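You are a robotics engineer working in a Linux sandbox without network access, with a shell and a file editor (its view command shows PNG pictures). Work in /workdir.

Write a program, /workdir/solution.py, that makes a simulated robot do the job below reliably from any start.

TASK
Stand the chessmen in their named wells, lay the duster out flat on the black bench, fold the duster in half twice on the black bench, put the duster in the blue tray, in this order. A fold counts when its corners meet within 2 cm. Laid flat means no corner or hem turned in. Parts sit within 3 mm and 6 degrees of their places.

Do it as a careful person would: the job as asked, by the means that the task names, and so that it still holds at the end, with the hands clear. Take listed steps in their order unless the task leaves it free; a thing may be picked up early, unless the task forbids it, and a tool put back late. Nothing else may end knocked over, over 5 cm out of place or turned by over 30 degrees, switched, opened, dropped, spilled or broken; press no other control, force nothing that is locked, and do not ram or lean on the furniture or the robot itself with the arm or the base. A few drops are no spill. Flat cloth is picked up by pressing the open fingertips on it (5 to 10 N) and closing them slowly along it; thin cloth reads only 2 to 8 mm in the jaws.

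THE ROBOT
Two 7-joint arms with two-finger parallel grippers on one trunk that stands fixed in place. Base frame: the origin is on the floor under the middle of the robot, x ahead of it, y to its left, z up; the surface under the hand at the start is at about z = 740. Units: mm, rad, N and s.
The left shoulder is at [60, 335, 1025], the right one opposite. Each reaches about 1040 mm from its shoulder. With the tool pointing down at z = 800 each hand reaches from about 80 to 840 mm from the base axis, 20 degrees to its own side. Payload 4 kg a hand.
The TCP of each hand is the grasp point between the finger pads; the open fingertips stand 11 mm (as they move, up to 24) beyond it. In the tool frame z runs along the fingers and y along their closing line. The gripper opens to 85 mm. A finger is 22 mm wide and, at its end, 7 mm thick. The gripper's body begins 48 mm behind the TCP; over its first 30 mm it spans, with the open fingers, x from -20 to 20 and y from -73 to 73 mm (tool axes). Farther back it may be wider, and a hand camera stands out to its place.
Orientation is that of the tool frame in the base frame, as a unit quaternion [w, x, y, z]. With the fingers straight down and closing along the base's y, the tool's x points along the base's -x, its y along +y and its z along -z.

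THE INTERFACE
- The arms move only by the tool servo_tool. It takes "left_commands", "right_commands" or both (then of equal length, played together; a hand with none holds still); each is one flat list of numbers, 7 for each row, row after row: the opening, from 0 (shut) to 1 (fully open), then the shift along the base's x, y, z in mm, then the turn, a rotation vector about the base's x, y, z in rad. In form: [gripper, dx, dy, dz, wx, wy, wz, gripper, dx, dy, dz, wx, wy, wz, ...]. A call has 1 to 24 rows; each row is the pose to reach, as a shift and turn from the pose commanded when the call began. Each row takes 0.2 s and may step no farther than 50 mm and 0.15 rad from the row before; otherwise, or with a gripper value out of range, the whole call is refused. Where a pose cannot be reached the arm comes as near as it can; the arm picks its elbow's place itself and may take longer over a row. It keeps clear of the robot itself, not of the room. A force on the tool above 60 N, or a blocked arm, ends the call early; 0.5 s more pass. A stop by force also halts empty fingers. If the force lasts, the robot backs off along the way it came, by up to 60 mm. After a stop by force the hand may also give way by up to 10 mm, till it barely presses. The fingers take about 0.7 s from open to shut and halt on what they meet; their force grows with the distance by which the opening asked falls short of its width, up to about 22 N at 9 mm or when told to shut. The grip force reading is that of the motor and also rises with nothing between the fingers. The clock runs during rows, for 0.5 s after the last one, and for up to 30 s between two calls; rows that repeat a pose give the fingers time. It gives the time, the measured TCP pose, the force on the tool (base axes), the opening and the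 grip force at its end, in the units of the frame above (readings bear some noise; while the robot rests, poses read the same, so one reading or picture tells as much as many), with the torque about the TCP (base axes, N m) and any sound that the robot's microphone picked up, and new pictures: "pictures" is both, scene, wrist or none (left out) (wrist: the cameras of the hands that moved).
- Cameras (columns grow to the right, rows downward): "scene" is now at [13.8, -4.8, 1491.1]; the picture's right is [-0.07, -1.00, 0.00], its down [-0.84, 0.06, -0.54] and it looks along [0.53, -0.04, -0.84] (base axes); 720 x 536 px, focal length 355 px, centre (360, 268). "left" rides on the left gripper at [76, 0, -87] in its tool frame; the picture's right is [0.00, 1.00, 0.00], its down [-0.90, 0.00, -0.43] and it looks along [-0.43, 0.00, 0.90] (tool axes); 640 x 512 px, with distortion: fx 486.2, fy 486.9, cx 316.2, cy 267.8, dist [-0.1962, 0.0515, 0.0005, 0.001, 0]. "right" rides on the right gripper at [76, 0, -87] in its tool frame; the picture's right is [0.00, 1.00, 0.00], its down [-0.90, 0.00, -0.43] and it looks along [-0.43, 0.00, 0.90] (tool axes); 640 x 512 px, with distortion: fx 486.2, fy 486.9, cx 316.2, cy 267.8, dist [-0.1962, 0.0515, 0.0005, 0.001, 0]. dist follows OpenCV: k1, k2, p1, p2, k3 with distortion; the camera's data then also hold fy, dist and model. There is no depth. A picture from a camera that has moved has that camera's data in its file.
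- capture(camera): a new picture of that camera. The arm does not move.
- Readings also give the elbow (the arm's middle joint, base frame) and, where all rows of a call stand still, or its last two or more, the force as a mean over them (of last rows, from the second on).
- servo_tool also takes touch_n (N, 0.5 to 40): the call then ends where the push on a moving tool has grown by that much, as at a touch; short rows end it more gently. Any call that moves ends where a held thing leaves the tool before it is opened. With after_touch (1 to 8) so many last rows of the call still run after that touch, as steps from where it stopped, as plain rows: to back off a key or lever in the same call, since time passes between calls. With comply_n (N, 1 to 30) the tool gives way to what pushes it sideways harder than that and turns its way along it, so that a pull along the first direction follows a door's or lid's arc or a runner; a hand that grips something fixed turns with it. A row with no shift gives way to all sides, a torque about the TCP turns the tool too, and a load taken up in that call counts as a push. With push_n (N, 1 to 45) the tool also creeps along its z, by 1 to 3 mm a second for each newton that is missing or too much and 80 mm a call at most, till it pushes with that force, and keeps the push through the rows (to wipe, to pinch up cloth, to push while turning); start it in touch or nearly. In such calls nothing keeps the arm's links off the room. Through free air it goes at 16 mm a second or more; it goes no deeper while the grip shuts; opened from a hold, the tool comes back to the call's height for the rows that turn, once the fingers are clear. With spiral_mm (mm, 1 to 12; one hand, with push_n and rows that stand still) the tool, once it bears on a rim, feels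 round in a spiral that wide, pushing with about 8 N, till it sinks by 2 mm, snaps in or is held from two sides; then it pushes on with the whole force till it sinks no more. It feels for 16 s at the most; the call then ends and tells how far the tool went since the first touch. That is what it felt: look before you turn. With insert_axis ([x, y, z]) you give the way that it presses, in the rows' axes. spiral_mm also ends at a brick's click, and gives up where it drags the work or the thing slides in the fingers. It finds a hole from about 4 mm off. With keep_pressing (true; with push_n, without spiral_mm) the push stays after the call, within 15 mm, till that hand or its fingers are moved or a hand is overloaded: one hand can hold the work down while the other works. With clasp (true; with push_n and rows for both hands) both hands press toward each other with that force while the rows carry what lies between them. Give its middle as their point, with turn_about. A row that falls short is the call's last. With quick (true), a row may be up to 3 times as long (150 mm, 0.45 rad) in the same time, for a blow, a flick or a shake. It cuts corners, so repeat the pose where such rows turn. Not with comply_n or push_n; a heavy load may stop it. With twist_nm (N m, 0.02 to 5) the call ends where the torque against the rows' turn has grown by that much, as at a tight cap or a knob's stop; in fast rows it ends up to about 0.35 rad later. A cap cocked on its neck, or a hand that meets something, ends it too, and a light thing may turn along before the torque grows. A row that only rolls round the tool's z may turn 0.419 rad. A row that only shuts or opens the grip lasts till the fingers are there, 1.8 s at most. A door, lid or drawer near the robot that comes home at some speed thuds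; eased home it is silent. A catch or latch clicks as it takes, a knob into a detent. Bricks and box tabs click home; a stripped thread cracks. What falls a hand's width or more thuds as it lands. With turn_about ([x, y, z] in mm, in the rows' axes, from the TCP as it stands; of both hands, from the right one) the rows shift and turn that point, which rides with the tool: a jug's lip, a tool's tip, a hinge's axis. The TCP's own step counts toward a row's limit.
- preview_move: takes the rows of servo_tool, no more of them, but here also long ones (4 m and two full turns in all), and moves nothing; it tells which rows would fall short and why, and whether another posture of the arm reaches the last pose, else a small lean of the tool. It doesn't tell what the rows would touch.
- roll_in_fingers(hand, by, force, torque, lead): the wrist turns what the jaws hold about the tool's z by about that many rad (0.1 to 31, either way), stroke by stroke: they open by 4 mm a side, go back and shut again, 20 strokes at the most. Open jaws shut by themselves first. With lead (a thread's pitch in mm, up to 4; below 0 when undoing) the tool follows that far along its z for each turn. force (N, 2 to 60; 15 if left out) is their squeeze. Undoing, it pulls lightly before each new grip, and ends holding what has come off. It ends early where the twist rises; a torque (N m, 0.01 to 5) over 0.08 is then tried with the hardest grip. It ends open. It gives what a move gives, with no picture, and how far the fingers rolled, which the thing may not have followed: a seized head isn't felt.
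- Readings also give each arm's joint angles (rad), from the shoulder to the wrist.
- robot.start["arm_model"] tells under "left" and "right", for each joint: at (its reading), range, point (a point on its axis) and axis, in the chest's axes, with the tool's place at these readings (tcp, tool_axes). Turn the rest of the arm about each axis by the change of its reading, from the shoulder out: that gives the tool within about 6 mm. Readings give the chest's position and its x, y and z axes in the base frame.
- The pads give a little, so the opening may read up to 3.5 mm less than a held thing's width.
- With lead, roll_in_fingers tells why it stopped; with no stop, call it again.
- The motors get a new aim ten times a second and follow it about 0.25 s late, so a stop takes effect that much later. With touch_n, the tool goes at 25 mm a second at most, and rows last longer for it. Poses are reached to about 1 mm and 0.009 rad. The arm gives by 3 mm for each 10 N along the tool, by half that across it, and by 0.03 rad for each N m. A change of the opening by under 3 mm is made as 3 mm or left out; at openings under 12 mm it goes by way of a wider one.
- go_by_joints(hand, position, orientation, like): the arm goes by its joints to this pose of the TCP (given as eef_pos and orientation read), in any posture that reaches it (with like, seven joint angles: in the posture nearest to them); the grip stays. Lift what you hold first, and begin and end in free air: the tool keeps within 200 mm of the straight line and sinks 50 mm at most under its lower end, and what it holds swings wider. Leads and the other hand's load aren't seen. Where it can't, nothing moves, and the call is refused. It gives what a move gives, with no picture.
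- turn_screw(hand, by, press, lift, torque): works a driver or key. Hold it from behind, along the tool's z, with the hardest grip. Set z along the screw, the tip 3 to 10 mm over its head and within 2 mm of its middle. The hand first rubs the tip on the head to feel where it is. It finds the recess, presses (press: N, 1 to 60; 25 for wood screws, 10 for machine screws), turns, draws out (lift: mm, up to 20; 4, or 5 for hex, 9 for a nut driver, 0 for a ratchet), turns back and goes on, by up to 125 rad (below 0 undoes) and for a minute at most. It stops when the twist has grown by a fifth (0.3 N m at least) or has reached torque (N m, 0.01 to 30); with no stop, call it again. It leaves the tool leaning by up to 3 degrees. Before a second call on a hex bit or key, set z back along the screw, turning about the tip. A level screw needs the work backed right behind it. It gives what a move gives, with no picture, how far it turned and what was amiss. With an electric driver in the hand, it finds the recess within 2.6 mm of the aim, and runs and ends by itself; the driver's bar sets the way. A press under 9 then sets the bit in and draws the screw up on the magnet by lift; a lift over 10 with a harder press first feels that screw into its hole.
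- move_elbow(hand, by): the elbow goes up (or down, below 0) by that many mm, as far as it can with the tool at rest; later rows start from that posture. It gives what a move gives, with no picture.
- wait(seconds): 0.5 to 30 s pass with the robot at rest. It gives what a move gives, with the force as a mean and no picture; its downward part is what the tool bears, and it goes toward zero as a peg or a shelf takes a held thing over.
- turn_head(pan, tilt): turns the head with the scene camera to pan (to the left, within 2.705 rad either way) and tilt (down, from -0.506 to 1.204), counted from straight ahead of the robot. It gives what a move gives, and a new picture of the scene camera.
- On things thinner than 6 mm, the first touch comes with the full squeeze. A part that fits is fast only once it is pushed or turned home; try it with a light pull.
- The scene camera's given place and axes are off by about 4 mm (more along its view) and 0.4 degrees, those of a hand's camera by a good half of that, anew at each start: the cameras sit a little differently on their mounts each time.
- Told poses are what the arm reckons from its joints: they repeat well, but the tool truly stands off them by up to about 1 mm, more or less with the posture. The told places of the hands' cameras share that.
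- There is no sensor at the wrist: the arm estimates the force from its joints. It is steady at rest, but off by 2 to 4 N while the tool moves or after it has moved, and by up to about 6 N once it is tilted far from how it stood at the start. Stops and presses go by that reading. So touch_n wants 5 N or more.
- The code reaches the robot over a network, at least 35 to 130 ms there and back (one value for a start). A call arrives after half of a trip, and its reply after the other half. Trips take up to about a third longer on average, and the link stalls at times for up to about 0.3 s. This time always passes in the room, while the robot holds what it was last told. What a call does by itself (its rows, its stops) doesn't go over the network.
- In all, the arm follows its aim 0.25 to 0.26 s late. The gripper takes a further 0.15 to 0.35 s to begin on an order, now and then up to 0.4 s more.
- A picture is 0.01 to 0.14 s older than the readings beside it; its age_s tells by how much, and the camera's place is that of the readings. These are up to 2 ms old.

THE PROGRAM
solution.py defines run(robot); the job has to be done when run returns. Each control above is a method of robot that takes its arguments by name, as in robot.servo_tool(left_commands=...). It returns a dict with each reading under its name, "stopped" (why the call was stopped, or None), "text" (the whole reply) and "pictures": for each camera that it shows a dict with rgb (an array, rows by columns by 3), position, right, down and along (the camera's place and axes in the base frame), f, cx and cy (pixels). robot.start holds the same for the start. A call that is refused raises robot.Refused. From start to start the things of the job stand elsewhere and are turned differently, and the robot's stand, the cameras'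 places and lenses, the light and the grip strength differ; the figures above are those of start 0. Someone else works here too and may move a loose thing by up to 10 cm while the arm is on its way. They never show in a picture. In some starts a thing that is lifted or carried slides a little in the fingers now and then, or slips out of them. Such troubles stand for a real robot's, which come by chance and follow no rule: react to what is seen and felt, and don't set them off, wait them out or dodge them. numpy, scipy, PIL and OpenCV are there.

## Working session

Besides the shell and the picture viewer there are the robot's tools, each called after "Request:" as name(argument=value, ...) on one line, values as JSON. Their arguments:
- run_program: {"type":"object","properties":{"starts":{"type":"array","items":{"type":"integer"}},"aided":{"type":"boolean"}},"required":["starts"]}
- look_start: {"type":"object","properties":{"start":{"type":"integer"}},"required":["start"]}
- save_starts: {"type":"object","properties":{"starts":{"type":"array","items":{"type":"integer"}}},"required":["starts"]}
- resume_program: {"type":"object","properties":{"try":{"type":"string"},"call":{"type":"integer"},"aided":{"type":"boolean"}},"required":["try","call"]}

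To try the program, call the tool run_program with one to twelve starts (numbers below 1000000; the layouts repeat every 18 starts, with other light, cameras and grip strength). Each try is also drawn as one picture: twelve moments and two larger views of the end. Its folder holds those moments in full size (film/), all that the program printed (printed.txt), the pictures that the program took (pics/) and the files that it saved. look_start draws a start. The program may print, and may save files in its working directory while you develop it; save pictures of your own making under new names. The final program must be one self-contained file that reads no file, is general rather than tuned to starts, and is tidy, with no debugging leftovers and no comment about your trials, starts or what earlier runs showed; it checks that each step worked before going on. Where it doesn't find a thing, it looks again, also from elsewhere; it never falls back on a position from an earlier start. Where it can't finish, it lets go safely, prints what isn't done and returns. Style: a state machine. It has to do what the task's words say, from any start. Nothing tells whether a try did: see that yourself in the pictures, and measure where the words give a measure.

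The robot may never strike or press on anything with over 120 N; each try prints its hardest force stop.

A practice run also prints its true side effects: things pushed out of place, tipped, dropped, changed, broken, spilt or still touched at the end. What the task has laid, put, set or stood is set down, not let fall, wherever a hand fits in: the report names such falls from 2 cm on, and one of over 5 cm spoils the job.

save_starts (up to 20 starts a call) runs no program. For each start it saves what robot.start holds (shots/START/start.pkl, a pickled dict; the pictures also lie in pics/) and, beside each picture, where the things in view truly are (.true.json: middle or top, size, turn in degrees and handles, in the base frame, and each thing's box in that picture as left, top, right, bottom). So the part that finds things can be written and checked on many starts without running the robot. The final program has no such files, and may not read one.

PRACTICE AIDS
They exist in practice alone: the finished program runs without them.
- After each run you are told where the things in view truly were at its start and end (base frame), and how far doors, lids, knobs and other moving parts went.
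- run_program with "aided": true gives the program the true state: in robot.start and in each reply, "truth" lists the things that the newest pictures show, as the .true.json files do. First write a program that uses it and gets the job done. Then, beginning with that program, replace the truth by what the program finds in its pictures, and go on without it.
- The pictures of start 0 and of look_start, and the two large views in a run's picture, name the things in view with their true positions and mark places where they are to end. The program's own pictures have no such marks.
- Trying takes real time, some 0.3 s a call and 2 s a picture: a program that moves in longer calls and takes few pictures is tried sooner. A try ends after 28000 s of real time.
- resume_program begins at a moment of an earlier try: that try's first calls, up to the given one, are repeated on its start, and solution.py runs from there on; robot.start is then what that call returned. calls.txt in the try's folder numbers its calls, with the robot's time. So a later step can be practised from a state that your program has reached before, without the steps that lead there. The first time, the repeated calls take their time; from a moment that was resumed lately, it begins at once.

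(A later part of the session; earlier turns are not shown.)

```bash
cd /workdir; wc -l src/*.py; cat src/m_clothjob.py
```

```text
    78 src/a_head.py
   207 src/b_arm.py
    63 src/c_view.py
   102 src/d_colour.py
   234 src/e_chess.py
   198 src/f_stand.py
   123 src/g_hand.py
   222 src/h_duster.py
   172 src/j_workplace.py
   448 src/k_chessjob.py
   822 src/m_clothjob.py
   106 src/z_job.py
  2775 total


# ---------------------------------------------------------------- handling the duster

PRESS = 7.0
SCAN_HEIGHT, SCAN_RADIUS = 440.0, 95.0
CAMERA_TILT = 0.445
UPRIGHT = np.zeros(3)
LEANS = (0.5, 0.3, 0.1)
HANG = 123.0  # how far the folded duster hangs from the fingertips
ONTO_BENCH = ((220, 158, 0), (205, 132, 0.1), (120, 93, 0.4), (68, 58, 0.7), (28, 28, 0.9), (0, 9, 1),
              (-32, 14, 1), (-46, 50, 1))
INTO_TRAY = ((215, 170, 0), (205, 137, 0), (140, 126, 0.2), (85, 76, 0.5), (28, 35, 0.9), (0, 15, 1),
             (-25, 26, 1), (-40, 59, 1))
TRAY_STANCES = ((0.9, 340), (2.4, 300), (3.9, 340), (5.4, 270))


class Hold:
    """Where and how a hand pinches the duster."""

    def __init__(self, arm, place, body, opening, pleat=None, step=0.0):
        self.arm, self.place, self.opening = arm, np.array(place, float), opening
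        self.body = body          # the way from the fingers into the cloth
        self.pleat = body if pleat is None else pleat
        self.yaw = bearing(self.pleat)
        self.turn = 0.0           # how far the hand turns before it lets go
        self.step = step          # how much higher the inner finger stands, where the outer one is on the bench

    def pose(self, rise=0.0):
        """The hand over the hold; far out it leans, in the way that keeps both fingertips level."""
        for lean in (0, 0.1, -0.1, 0.2, -0.2, 0.3, -0.3):
            frame = turn(at_height(-left_of(self.body) * self.step / self.opening, 0)) @ tool_frame(self.yaw, lean)
            position = at_height(self.place, BENCH_Z + 11 * abs(lean) + self.step)
            position -= fingertip_reach(self.opening) * frame[:, 2]
            if np.linalg.norm(position + 110 * UP - WRIST_TO_TCP * frame[:, 2] - self.arm.shoulder) < 712:
                break
        return position + rise * UP, frame

    def stance(self, rise, lean, ahead=0.0):
        """The hand with its shut fingertips over the hold, or ahead of it, and swung toward the cloth's body."""
        frame = turn(at_height(-lean * left_of(self.body), 0)) @ tool_frame(self.yaw)
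        return at_height(self.place + ahead * self.body, BENCH_Z + rise) - fingertip_reach(0) * frame[:, 2], frame

    def giving_way(self, middle):
        """The shift during the pinch that keeps the inner finger as far from `middle` as it was."""
        if self.step:
            return self.body * self.opening / 2
        toward = unit(middle - self.place)
        room = max(np.linalg.norm(middle - self.place) - 62, 0)
        return toward * min(abs(toward @ left_of(self.pleat)) * self.opening / 2, room)

    def spreading(self, frame, forward, outward):
        """Steps (opening, shift) in which the jaws open and move on, so that the cloth stays taut."""
        ways = np.array([forward, outward])
        shares = np.abs(ways @ frame[:2, 1])
        steps = [(opening, shares * opening / 2) for opening in np.linspace(14, self.opening, 4)]
        steps += [(self.opening, shares * self.opening / 2 + further) for further in ((7, 2), (14, 4), (21, 6))]
        return [(opening, at_height(gone @ ways, 0)) for opening, gone in steps]


def fingertip_pose(arm, tip, frame):
    """The shut hand's pose with its fingertips at `tip`, leaning from `frame` only as far as reach demands."""
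    axis = np.cross(-UP, at_height(unit(tip[:2] - arm.shoulder[:2]), 0))
    for swing in itertools.chain([0], *((a, -a) for a in np.radians(np.arange(2, 62, 2)))):
        leaning = turn(swing * axis) @ frame
        position = tip - fingertip_reach(0) * leaning[:, 2] + 11 * abs(leaning[2, 0]) * UP
        if 280 < np.linalg.norm(position - WRIST_TO_TCP * leaning[:, 2] - arm.shoulder) < 695:
            break
    return position, leaning


class Carry:
    """One hold, or two (left, right) that are moved like the ends of a bar.

    A station is the bar's middle, the fingertips' height over the bench, the share of the
    bar's swing and of the hands' turns that is done, and the hands' lean.
    """

    def __init__(self, holds, swing=0.0):
        self.holds, self.swing = holds, swing
        self.arms = [hold.arm for hold in holds]
        self.width = np.linalg.norm(holds[0].place - holds[-1].place)

    @property
    def middle(self):
        return (self.holds[0].place + self.holds[-1].place) / 2

    def bar(self, share=1.0):
        return heading(bearing(self.holds[0].place - self.holds[-1].place) + share * self.swing)

    def end(self, hold):
        return 0 if len(self.holds) == 1 else 1 if hold is self.holds[0] else -1

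    def poses(self, hold, stations):
        half = self.end(hold) * self.width / 2
        return [fingertip_pose(hold.arm, at_height(middle + half * self.bar(share), BENCH_Z + rise),
                               turn(lean) @ tool_frame(hold.yaw + share * hold.turn))
                for middle, rise, share, lean in stations]

    def ways(self, stations):
        return {hold.arm: self.poses(hold, stations) for hold in self.holds}

    def follow_hands(self):
        """Takes the holds' places, and the width between them, from where the fingertips are."""
        for hold in self.holds:
            hold.place = hold.arm.fingertips[:2]
        self.width = np.linalg.norm(self.holds[0].place - self.holds[-1].place)

    def rising(self, goal, rise):
        """Stations that lift what is held and bring it over a place."""
        return [(self.middle + gone * (goal - self.middle), 30 + climbed * (rise - 30), gone, UPRIGHT)
                for climbed, gone in ((0.5, 0), (0.8, 0.15), (0.95, 0.4), (1, 0.7), (1, 1))]


def middle_of(places):
    return (places.min(0) + places.max(0)) / 2


def find_front_edge(view):
    """The x of the bench's front edge: its lit top begins behind its shaded face."""
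    plan = Plan((170, -240), (450, 240), 2.0)
    shade = np.log(np.median(plan.of(view, view.rgb[..., 2]), 1) + 5)
    return plan.points[ndimage.gaussian_filter1d(shade, 1.5, order=1).argmax(), 0, 0] + 8


class Handling(Workplace):
    """Ways to look at the duster, to pinch it, to carry it and to let it go."""

    def __init__(self, robot):
        super().__init__(robot)
        self.lane = self.shape = None

    def measure_tray(self, stances):
        """Looks at the tray with the right hand's camera; returns the views that agree on it."""
        arm, views = self.right, []
        for view, _ in self.overviews((480, -250)):
            tray = search_tray(view)
            if tray:
                break
        else:
            raise Setback('the tray is not to be seen')
        self.tray, arm.grip = tray, FULL_OPENING
        for roll, distance in stances:
            yaws = bearing(tray.centre - arm.shoulder[:2]) + roll + np.array([0, 0.3, -0.3, 0.6, -0.6])
            poses = self.look_poses(arm, tray.place((0, 0)), distance, 0.2, yaws, lean=-0.2)
            if poses:
                self.travel(arm, *poses[0][1:])
                view = self.body.look('right')
                seen = PlateView(Tray, view, fingers_in(view, arm))
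                found = seen.fit(search_tray(view) or tray, (14, 7, 4, 2, 1.5), free_height=3)
                flog('tray view',found.pose,found.support,len(seen.which)) #DBG
                if found.support > 0.6:
                    if np.linalg.norm(found.centre - tray.centre) > 20:
                        views = []
                    self.tray = tray = found
                    views.append(seen)
        return views

    def calibrate_on_tray(self):
        """Measures the tray from all round, and with it the right hand camera's mounting."""
        views = self.measure_tray(TRAY_STANCES)
        if len(views) < 3:
            raise Setback('the tray could not be measured')
        self.body.mount_errors['right'], self.tray, _ = calibrate_camera(views, self.tray)
        flog('tray',self.body.mount_errors['right'][:3],np.degrees(self.body.mount_errors['right'][3:])*10,self.tray.pose,'front',self.front) #DBG

    def choose_lane(self):
        """Finds a clear place for the flat duster, with a run-up behind it."""
        front = self.front
        square = Plan((-SIDE / 2, -SIDE / 2), (SIDE / 2 + 1, SIDE / 2 + 1), SIDE / 10).points.reshape(-1, 2)
        run_up = Plan((SIDE / 2, -SIDE / 2), (330, SIDE / 2 + 1), SIDE / 10).points.reshape(-1, 2)
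        best = (np.inf, None)
        for pose in itertools.product(front + np.arange(176, 275, 14), np.arange(-250, 100, 7),
                                      np.radians([-15, -8, 0, 8])):
            lane = Plate(*pose)
            lying, swept = lane.place(square, BENCH_Z), lane.place(run_up, BENCH_Z)
            gaps = [self.tray.distance(lying).min() * 1.5, self.stand.distance(lying).min(),
                    self.stand.distance(swept).min() + 15, (lying[:, 0].min() - front) * 1.5,
                    *(np.linalg.norm(lying[:, :2] - place, axis=1).min() - 30 for place in self.loose_places())]
            if self.leaflet:
                gaps.append(np.linalg.norm(lying[:, None] - self.leaflet.points[:36], axis=2).min() - 40)
            cost = np.sum(np.exp(-np.array(gaps) / 25)) + (abs(pose[1] + 40) + 4 * abs(pose[0] - 470)) / 2000 + abs(pose[2]) / 3
            if cost < best[0]:
                best = (cost, lane)
        self.lane = lane = best[1]
        lane.front, lane.back = (front - lane.centre[0]) - abs(np.tan(lane.yaw)) * SIDE / 2, 330.0
        if self.leaflet:
            local = lane.local(self.leaflet.points)
            lane.back = min([lane.back, *local[np.abs(local[:, 1]) < SIDE / 2 + 15, 0] - 20])
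        flog('lane',lane.pose,np.degrees(lane.yaw),lane.front,lane.back,best[0]) #DBG

    def spot_duster(self):
        """Rough places on the duster, by the head camera."""
        for view, _ in self.overviews((480, -40)):
            for pixels in blobs(yellow_mask(view), 150):
                places = view.on_plane(pixels, BENCH_Z + 10)[:, :2]
                if BENCH_PLAN.holds(places.mean(0)):
                    return places
        raise Setback('the duster is not to be seen')

    def stand_by(self, arm):
        """The pose where a hand waits, clear of the duster and of the other hand's view."""
        position = np.array([450.0, -70.0 + 450.0 * arm.side, 1000.0])
        return position, tool_frame(bearing(arm.shoulder - position), -0.2)

    def scan(self, centre):
        """Looks down on the duster from four places with a hand camera."""
        options = []
        for arm, yaw in itertools.product(self.body.arms, np.arange(24) * np.pi / 12):
            poses = []
            for corner in range(4):
                aside = at_height(SCAN_RADIUS * heading(yaw + np.pi / 4 + corner * np.pi / 2), 0)
                frame = turn(np.cross(UP, aside) / SCAN_HEIGHT) @ tool_frame(yaw + 0.12 * (corner - 1.5), -CAMERA_TILT)
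                eye = at_height(centre + 38 * heading(yaw), BENCH_Z + SCAN_HEIGHT) + aside
                poses.append((eye - frame @ CAMERA_IN_TOOL, frame))
            cost = max(arm.strain(*pose) for pose in poses) + 0.05 * self.effort(arm, *poses[0])
            cost += 0.15 * abs(np.cos(2 * yaw))
            options.append((cost + 10 * (arm.name not in self.body.mount_errors), arm, poses))
        cost, arm, poses = min(options, key=lambda option: option[0])
        other = self.body.other(arm)
        flog('scan by',arm.name,cost) #DBG
        arm.grip = FULL_OPENING
        away = other.path([self.stand_by(other)])
        self.body.play({arm: arm.path([(None, None)] * min(len(away) - 1, 3) + poses[:1]), other: away})
        other.straighten()
        stereo = self.look_from(arm, poses)
        self.shape = Shape(stereo, centre)
        arm.straighten()
        dump(self, centre) #DBG
        if self.lane and any(np.sum(blue_mask(view) & ~grow(silhouette(view, [self.tray.solid]), 10)) > 1200
                             for view in stereo.views):
            flog('TRAY MOVED?') #DBG
            self.measure_tray(TRAY_STANCES[1:2])
            self.choose_lane()
        return self.shape

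    def look_from(self, arm, poses):
        views, hidden = [], []
        for pose in poses:
            if np.linalg.norm(pose[0] - arm.position) > 5:
                arm.move(pose)
            views.append(self.body.look(arm.name))
            hidden.append(fingers_in(views[-1], arm))
        self.last_views=views,hidden #DBG
        return Stereo(views, hidden)

    def examine_at(self, centre):
        """Scans the duster where it should be, and looks for it afresh if it is not there."""
        try:
            if np.linalg.norm(self.scan(centre).centre - centre) > 70:
                self.scan(self.shape.centre)
        except Setback:
            self.scan(middle_of(self.spot_duster()))
        return self.shape

    def hand_risk(self, arm, poses, obstacles):
        """How hard it is for an arm to pass through these poses; infinite if it cannot."""
        rolls = [arm.posture(*pose)[2] for pose in poses]
        strain = max(arm.strain(*pose) for pose in poses)
        if strain > 1.05 or np.abs(np.diff(rolls)).max() > 2:
            return np.inf
        gap = min(hand_clearance(*pose, 26, obstacles) for pose in poses)
        return np.inf if gap < 6 else 1.5 * strain ** 2 + 3 / gap

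    def arrange(self, carry, stations, turns):
        """Gives each hand its best yaw and turn (cost, angle) for the stations; tells the cost."""
        obstacles, choices = self.obstacles(), []
        for hold, options in zip(carry.holds, turns):
            choices.append([])
            for hold.yaw in bearing(hold.pleat) + np.array([0, np.pi]):
                if hold.place[0] < self.front + 32 or hand_clearance(*hold.pose(), hold.opening, obstacles) < 7:
                    continue
                for cost, hold.turn in options:
                    poses = [hold.pose(), hold.pose(110), *carry.poses(hold, stations)]
                    cost += self.hand_risk(hold.arm, poses, obstacles)
                    if cost < np.inf:
                        choices[-1].append((cost, hold.yaw, hold.turn, poses))
                        break
        best = (np.inf, ())
        for choice in itertools.product(*choices):
            cost = sum(option[0] for option in choice)
            if len(choice) > 1 and cost < best[0]:
                gap = min(self.body.gap_between(dict(zip(carry.arms, pair)))
                          for pair in zip(choice[0][3], choice[1][3]))
                cost += np.inf if gap < 110 else max(150 - gap, 0) / 30
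            best = min(best, (cost, choice), key=lambda option: option[0])
        for hold, (_, yaw, angle, _) in zip(carry.holds, best[1]):
            hold.yaw, hold.turn = yaw, angle
        return best[0]

    def glide(self, ways, step=30.0):
< truncated lines 306-593 >
...* hold.arm.side * tips[hold.arm]
                     for hold, side in zip(holds, sides)]
            angles = [carry.swing if hems[0] is not None else wrap(bearing(goal) - hold.yaw)
                      for goal, hold in zip(goals, holds)]
        else:
            angles = [wrap(bearing(forward * trail) - holds[0].yaw)]
        turns = [[(2 * abs(angle) * (1 - share), angle * share) for share in (1, 0.75, 0.5, 0.25)] for angle in angles]
        by_corners = len(spots) > 1 and all(spot.is_tip and spot.doubt < 6 for spot in spots)
        length = 255 if by_corners else 310 if len(spots) > 1 else 350
        rising = carry.rising(self.lane.place((120 if trail > 0 else -100, 0), BENCH_Z)[:2], length + 70)
        laying = self.laying(trail, length)
        return self.arrange(carry, rising + laying, turns) + 0.8 * (trail > 0), carry, rising, laying

    def best_spread(self):
        tips, best = self.shape.tips()[:7], (np.inf,)
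        corners = [tip for tip in tips if tip.doubt < 4]
        options = [(14 + min(tip.doubt, 3.5 + 0.3 * tip.doubt) + 15 * max(self.shape.area / SIDE ** 2 - 0.45, 0) - 1.5 * trail,
                    [tip], [arm], trail) for tip in tips[:4] for arm in self.body.arms for trail in (-1, 1)]
        for a, b in itertools.permutations(tips + self.shape.hems(), 2):
            cost = self.pair_cost(a, b, corners)
            options += [(cost, [a, b], arms, None) for arms in (self.body.arms, self.body.arms[::-1])
                        if cost < np.inf and arms[0].side * unit(a.place - b.place) @ self.lane.axes[:, 1] > -0.45]
        options = [(cost + self.whim(), *option) for cost, *option in options]
        for count, (cost, *option) in enumerate(sorted(options, key=lambda option: option[0])):
            if cost + 1 >= best[0]:
                break
            if count > 60 and len(option[0]) > 1 and not all(spot.is_tip for spot in option[0]) and count % 5:
                continue
            extra, *plan = self.plan_spread(*option)
            if cost + extra < best[0]:
                best = (cost + extra, *plan)
                self.note=''.join('c' if p.is_tip else 'h' for p in option[0])+('-' if plan[2][0][0][0]<plan[2][-1][0][0] else '+'); self.note=self.note.upper() if self.shape.joined(option[0][0],option[0][-1]) else self.note; said=(cost,extra,self.note,*[(p.place.round().tolist(),round(p.doubt,1)) for p in option[0]]) #DBG
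        if best[0] < np.inf: flog(' spread',*said) #DBG
        return best[1:]

    def spread(self):
        """Hangs the duster by the best spots that show, and drags it out over the lane."""
        self.stalls = self.stalls + 1 if self.shape.area > 0.97 * SIDE ** 2 else 0
        plan, self.last_area = self.best_spread(), self.shape.area
        if not plan:
            return self.move_duster
        carry, rising, laying = plan
        self.pick_up(carry)
        self.glide(carry.ways(rising), 40)
        self.check_grip(carry)
        if len(carry.holds) > 1:
            self.stretch(carry, 300)
            self.glide(carry.ways(rising[-1:]))
        self.shake(carry)
        forward = unit(laying[-1][0] - laying[0][0])
        laying = self.fit_in(carry, laying, forward)
        self.glide(carry.ways(laying), 28)
        self.unpinch(carry, forward)
        return self.laid(laying[-1][0] - 110 * forward)

    def crowding(self, middle, travel, half):
        """High if a cloth of these half sizes, lying here, would be near the stand, the tray or the edge."""
        points = Plate(*middle, bearing(travel)).place(edge_model(np.array(half), 0)[0], BENCH_Z)
        gaps = [self.tray.distance(points).min(), self.stand.distance(points).min(), points[:, 0].min() - self.front]
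        return 8 * np.sum(np.exp(-np.array(gaps) / 14))

    def plan_hanging(self, holds, end, travel, lean, profile):
        """Cost, carry and stations for hanging the duster by a crease and laying it down behind the hands.

        The profile tells how far before their end and how high the fingertips pass, and with what share of the
        lean. Its last two stations come after the fingers have opened.
        """
        carry, axis = Carry([copy.copy(hold) for hold in holds]), at_height(lean * left_of(travel), 0)
        carry.swing = wrap(bearing(left_of(travel)) - bearing(holds[0].pleat), np.pi)
        stations = [(end - back * travel, rise, 1, share * axis) for back, rise, share in profile]
        laying, leaving = stations[:-2], stations[-2:]
        start, top, _, first_lean = laying[0]
        rising = [(carry.middle, 70, 0, UPRIGHT), (carry.middle, top, 0, UPRIGHT)]
        rising += [(carry.middle + gone * (start - carry.middle), top, gone, gone * first_lean) for gone in (0.25, 0.5, 0.75, 1)]
        cost = self.arrange(carry, rising + laying + leaving, [[(0, carry.swing)]] * 2)
        if cost < np.inf:
            twist = max(abs(frame[2, 0]) for hold in carry.holds for _, frame in carry.poses(hold, laying))
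            cost += 0.5 * abs(carry.swing) + 2 * (0.5 - lean) + 14 * max(twist - 0.2, 0)
        return cost, carry, rising, laying, leaving

    def best_hanging(self, options):
        """The way of travel and the plan that cost least; an option is a cost and plan_hanging's arguments."""
        best = (np.inf,)
        for extra, *option in sorted(options, key=lambda option: option[0]):
            if extra + 0.5 < best[0]:
                cost, *plan = self.plan_hanging(*option)
                cost += extra + self.whim()
                if cost < best[0]:
                    best = (cost, option[2], *plan)
                    said=(cost,extra,len(option[0]),option[1],round(np.degrees(bearing(option[2]))),option[3],round(np.degrees(plan[0].swing))) #DBG
        if best[0] == np.inf:
            raise Setback('the hands cannot take the duster where it lies')
        flog(' hang',*said) #DBG
        return best[1:]

    def hang_and_lay(self, carry, rising, laying, leaving, opening):
        """Lifts the held crease, lays the duster down behind it, and slips the fingers off forward."""
        self.glide(carry.ways(rising), 25)
        SNAP(self,'hang') #DBG
        self.check_grip(carry)
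        self.glide(carry.ways(laying), 20)
        SNAP(self,'laid') #DBG
        for arm in carry.arms:
            arm.grip = opening
        self.body.servo({arm: [[opening / FULL_OPENING, 0, 0, 0, 0, 0, 0]] * 2 for arm in carry.arms})
        self.glide(carry.ways(leaving), 14)
        with contextlib.suppress(Setback):
            self.glide(carry.ways([(leaving[-1][0], 170, 1, UPRIGHT)]), 40)

    def fold_places(self, ways, shifts, leans, half):
        """Cost, hands' end, way of travel and lean for laying the folded duster, of these half sizes, near the lane."""
        for (extra, angle), shift, lean in itertools.product(ways, shifts, leans):
            travel = heading(np.radians(angle))
            goal = self.lane.centre + shift[0] * travel + shift[1] * left_of(travel)
            extra += self.crowding(goal, travel, half) + self.crowding(goal - 90 * travel, travel, half) / 2
            yield extra + np.linalg.norm(goal - (490, -20)) / 150, goal + (HANG - SIDE / 4) * travel, travel, lean

    def side_middles(self):
        corners = self.shape.corners()
        return (corners + np.roll(corners, -1, 0)) / 2

    def first_fold(self):
        """Pinches the middles of two opposite hems, lifts them, and lays the two halves down together."""
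        middles, options = self.side_middles(), []
        ways = [(0, -90), (0, 90), (0.5, -105), (0.5, 75), (0.5, -75), (0.5, 105)]
        shifts, places = list(itertools.product((0, 28, 55), (0, 35, -35))), []
        for extra, end, travel, lean in self.fold_places(ways, shifts, LEANS, (SIDE / 4, SIDE / 2)):
            room = self.arch_holds(end + 23 * travel, end - HANG * travel)[1]
            places.append((extra + max(35 - room, 0) ** 2 / 100, end, travel, lean))
        for ends in zip(middles, np.roll(middles, 2, 0)):
            if unit(ends[0] - ends[1])[1] > -0.3:
                holds = [Hold(arm, end + 17 * unit(other - end), unit(other - end), 44)
                         for arm, end, other in zip(self.body.arms, ends, ends[::-1])]
                options += [(extra, holds, *place, ONTO_BENCH) for extra, *place in places]
        travel, carry, rising, laying, leaving = self.best_hanging(options)
        self.pick_up(carry)
        self.hang_and_lay(carry, rising, laying, leaving, 16)
        self.creases = [travel]
        return self.laid(laying[-1][0] - 50 * travel)

    def arch_holds(self, crease, hems):
        """The lifting and the catching hold, by the middles of the crease and of the open hems, and the room they have."""
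        along, obstacles = unit(hems - crease), self.obstacles()
        arm = self.left if along[1] < 0 else self.right
        lifting, catching = Hold(arm, crease + 8 * along, along, 54), Hold(self.body.other(arm), hems - 21 * along, -along, 60)
        poses = lifting.stance(0, 0), lifting.stance(56, 0.3), catching.stance(9, 0.3)
        return [lifting, catching], min(hand_clearance(*pose, 60, obstacles) for pose in poses)

    def over_front_edge(self):
        """Cost, hands' end, way of travel, lean and profile for drawing the twice folded duster in over the
        bench's front edge, which strokes the hanging corners back. The crease is left standing up a little,
        for the fingers to scoop it up later."""
        ways, shifts = [(0, 0), (0.7, -12), (0.7, 12)], list(itertools.product((0, -50), (0, 50, 100)))
        for extra, end, travel, lean in self.fold_places(ways, shifts, (0.2, 0), (SIDE / 4, SIDE / 4)):
            edge = (end[0] - self.front + 75 * abs(travel[1])) / travel[0]
            yield extra, end, travel, lean, [(edge + 35, HANG + 50, 0.6), (edge + 35, 75, 0.6), (edge - 30, 48, 0.7),
                                             (28, 30, 0.9), (0, 11, 1), (-20, 22, 1), (-36, 55, 1)]

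    def second_fold(self):
        """Takes the folded duster by the middles of its crease and of its open hems, and lays the halves together."""
        middles = self.side_middles()
        k = np.argmax(middles @ self.creases[0])
        holds, room = self.arch_holds(middles[k], middles[k - 2])
        if room < 7:
            raise Setback('the hands have no room for the second fold')
        order = holds[0].arm.side
        travel, carry, rising, laying, leaving = self.best_hanging(
            [(extra, holds[::order], *way) for extra, *way in self.over_front_edge()])
        self.take_both_layers(carry, *carry.holds[::order])
        self.hang_and_lay(carry, rising[1:], laying, leaving, 24)
        self.creases = [heading(bearing(self.creases[0]) + carry.swing), travel]
        return self.laid(laying[-1][0] - 50 * travel)

    def arch_depth(self, hold):
        """How much farther back the hems appear between a hand's open fingers than beside them."""
        view, grid = self.body.look(hold.arm.name), Plan((-50, -70), (60, 71), 2.5)
        yellow = view.sample(yellow_mask(view), Plate(*hold.place, bearing(hold.body)).place(grid.points, BENCH_Z))
        hem = grid.cell * np.sum(np.cumsum(yellow, 0) < 0.5, 0)
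        return hem[20:-20].max() - (hem[:13].min() + hem[-13:].min()) / 2

    def take_both_layers(self, carry, lifting, catching):
        """A pinch at the open hems would take the upper layer only. So one hand pinches the crease and lifts,
        till both layers rise in an arch between the other hand's open fingers, which then shut on it."""
        self.hover([lifting, catching], [lifting.pose(110), catching.stance(110, 0.3)])
        self.take_up([lifting], lifts=(3, 6))
        for rise, ahead in ((54, 7), (66, 12), (78, 18)):
            self.glide({catching.arm: [catching.stance(9, 0.3)]}, 20)
            self.glide({lifting.arm: [lifting.stance(rise, 0.3, ahead)]}, 6)
            self.glide({catching.arm: [catching.stance(18, 0.3)]}, 6)
            SNAP(self,'arch',catching.arm) #DBG
            depth = self.arch_depth(catching)
            flog('  arch',rise,depth) #DBG
            if depth > 18:
                break
        catching.arm.set_grip(14, 4)
        catching.arm.set_grip(0)
        SNAP(self,'caught',catching.arm) #DBG
        if catching.arm.opening < 2.5 or depth < 12:
            raise Setback('the arch could not be gripped')
        self.glide({hold.arm: [hold.stance(90, 0, 6)] for hold in carry.holds}, 12)
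        self.stretch(carry, carry.width + 4)
        carry.width -= 2

    def scoop_holds(self):
        """For each hand a hold on the second crease, a little toward the open hems, and how far to the left
        of the crease's middle it is."""
        corners = self.shape.corners()
        sides = np.roll(corners, -1, 0) - corners
        k = np.argmin([left_of(unit(side)) @ self.creases[1] for side in sides])
        along = unit(sides[k])
        inward, offset = left_of(along), -22 * np.sign(along @ self.creases[0])
        place = corners[k] + sides[k] / 2 + 7 * inward + offset * along
        return [Hold(arm, place, inward, 34, along, step=2.5) for arm in self.body.arms], offset

    def scoop_and_lay(self, options):
        """Scoops up the second crease, lets the layers hang even, and lays them down in the best of these ways."""
        travel, carry, rising, laying, leaving = self.best_hanging(options)
        hold = carry.holds[0]
        self.hover([hold], [hold.pose(110)])
        self.pinch([hold], hold.place, lifts=(4, 8))
        SNAP(self,'scooped',hold.arm) #DBG
        if hold.arm.opening < 2.3:
            hold.arm.set_grip(24)
            raise Setback('the fingers did not get all the layers')
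        carry.follow_hands()
        self.hang_and_lay(carry, rising, laying, leaving, 24)
        self.creases, self.scoops = [heading(bearing(side) + carry.swing) for side in self.creases], self.scoops + 1
        return self.laid(laying[-1][0] - 55 * travel)

    def square_up(self):
        """Lays the folded duster on the bench once more, which brings its corners closer together."""
        holds, offset = self.scoop_holds()
        return self.scoop_and_lay([(extra + (hold.arm is self.left), [hold], end + offset * left_of(travel), travel, *way)
                                   for extra, end, travel, *way in self.over_front_edge() for hold in holds])

    def put_in_tray(self):
        """Draws the folded duster in over the tray's rim."""
        (holds, offset), options = self.scoop_holds(), []
        square = self.tray.yaw + np.pi / 2 * round((bearing(-holds[0].body) - self.tray.yaw) / (np.pi / 2))
        for hold, slant, lean in itertools.product(holds, (0, -0.12), LEANS):
            travel = heading(square + slant)
            options.append((2 * (hold.arm is self.left) + 4 * abs(slant), [hold],
                            self.tray.centre + 55 * travel + offset * left_of(travel), travel, lean, INTO_TRAY))
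        return self.scoop_and_lay(options)
```

```bash
cd /workdir; cat src/z_job.py; cat dev/e_batch.py; cat dev/build.sh
```

```text
# ---------------------------------------------------------------- the whole job

PATIENCE = 7  # setbacks in a row after which a part of the job is given up
MISREADINGS = (ValueError, IndexError, np.linalg.LinAlgError, cv2.error)


class Job(Chess, Cloth):
    """The state machine. A state is a method that returns the next state, or None at the end of its part."""

    def __init__(self, robot):
        super().__init__(robot)
        self.clearings = 0

    def prepare(self):
        """Finds the bench's edge and the things on it, and measures the tray."""
        self.park()
        self.front = find_front_edge(self.body.aim_head((480, -100, BENCH_Z)))
        self.survey_bench()
        self.calibrate_on_tray()

    def clear_stand(self):
        """Takes the duster out of the way if it lies against the stand or keeps a chessman from being taken."""
        found = self.survey_bench()
        if self.heap is None or self.failures > 1:
            self.heap = None
            shape = self.examine_at(middle_of(self.spot_duster()))
            near = [np.linalg.norm(shape.outline - place, axis=1).min() < 60 for place in self.loose_places()]
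            hinders = self.failures > 3 and (any(near) or len(self.men) < len(WELLS))
            flog('clear?',found and self.stand.distance(shape.outline).min(),near) #DBG
            if self.clearings < 3 and (not found or self.stand.distance(shape.outline).min() < 12 or hinders):
                self.move_duster()
                self.clearings += 1
                return self.clear_stand
            self.heap = shape.surface
            self.park(self.right)
        return self.look_closer(found)

    def recover(self):
        """Sets down whatever the hands hold and raises them."""
        if self.held and self.left.opening < 4:
            self.held = None
        try:
            if self.held:
                self.put_aside()
            self.put_down()
        except Setback as setback:
            print(f'Letting go on the spot: {setback}.')
            self.let_go()
        apart = at_height(self.left.position - self.right.position, 0)
        aside = max(280 - np.linalg.norm(apart), 0) / 2 * unit(apart)
        rises = {arm: max(BENCH_Z + 175 - arm.position[2], 0) * UP for arm in self.body.arms}
        if any(rise.any() for rise in rises.values()) or aside.any():
            shares = [(t, 0) for t in np.arange(1, 7) / 6] + [(1, t) for t in np.arange(1, 5) / 4]
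            self.body.servo({arm: [[arm.grip / FULL_OPENING, *up * rise + out * arm.side * aside, 0, 0, 0] for up, out in shares]
                             for arm, rise in rises.items()})
        for arm in self.body.arms:
            arm.straighten()

    def let_go(self):
        """Lowers each shut hand till it touches, and opens it."""
        for arm in self.body.arms:
            if arm.grip == 0 and arm.opening > 0.9:
                arm.shift((BENCH_Z + 5 - arm.fingertips[2]) * UP, step=5, touch_n=7)
                arm.set_grip(arm.opening + 20)
        self.held = None

    def work(self, first, most_states):
        """Runs the states from `first` on, and again after each setback. Tells whether they came to their end."""
        state, self.failures = first, 0
        for _ in range(most_states):
            try:
                flog('STATE',state.__name__,'t',self.body.readings['t'],'rt',_time.time()-_T0) #DBG
                save_state(self,state) #DBG
                state = state()
            except (Setback, *MISREADINGS) as setback:
                print(f'Setback in {state.__name__}: {setback}.')
                setback_log(self,setback) #DBG
                state, self.failures = first, self.failures + 1
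                with contextlib.suppress(Setback):
                    self.recover()
            if state is None or self.failures > PATIENCE:
                break
        with contextlib.suppress(Setback):
            self.recover()
        return state is None

    def run(self):
        chess_done = duster_done = False
        if self.work(self.prepare, 10):
            self.work(self.clear_stand, 150)
            duster_done = self.work(self.find_duster, 90)
            chess_done = self.work(self.survey, 50)
        with contextlib.suppress(Setback):
            self.park()
        if not chess_done:
            print(f'Not done: only {len(self.seated)} of the {len(WELLS)} chessmen are seen to stand in their wells.')
        if not duster_done:
            print('Not done: the duster does not lie in the tray, laid flat and folded twice.')
        if chess_done and duster_done:
            print('Done.')


def run(robot):
    Job(robot).run()
_SN=[0]
def SNAP(job,txt,arm=None):
    b=job.body; arm=arm or (job.right if job.right.grip==0 else job.left); v=b.look(arm.name); t=true_duster(b)
    im=cv2.resize(v.rgb[75:525,28:703],(300,200),interpolation=cv2.INTER_AREA); cv2.putText(im,f'{_N[0]} {txt} {arm.name[0]} {job.left.opening:.1f} {job.right.opening:.1f}',(3,14),0,.45,(255,0,0),1)
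    cv2.imwrite(f'snap{_SN[0]:02d}_{txt}.png',im[...,::-1]); _SN[0]+=1
    if t:
        C=np.array(t['own_corners']); flog('  snap',txt,'call',_TR[1],*[x for a in b.arms for x in (a.name[0],a.fingertips,a.opening)],(C-arm.fingertips).round().astype(int).tolist())
def run(robot):
    job=Job(robot)
    job.work(job.prepare,10); job.work(job.clear_stand,150); n=len(job.seated)
    done=job.work(job.find_duster,56); t=true_duster(job.body); C=np.array(t['own_corners']) if t else np.zeros((4,3))
    ok=done and job.work(job.survey,50)
    job.park(); log('seated',n,ok,'duster',done,'gap',np.linalg.norm(C[:,None]-C,axis=2).max(),'t',job.body.readings['t'],'rt',_time.time()-_T0)
#!/bin/bash
# build.sh [experiment.py ...] : concatenates the sources into solution.py
cd /workdir
cat src/*.py dev/dbg.py > dev/lib.py
if [ -n "$1" ]; then cat dev/lib.py "$@" > solution.py; else cat src/*.py > solution.py; fi
python3 -m py_compile solution.py
```

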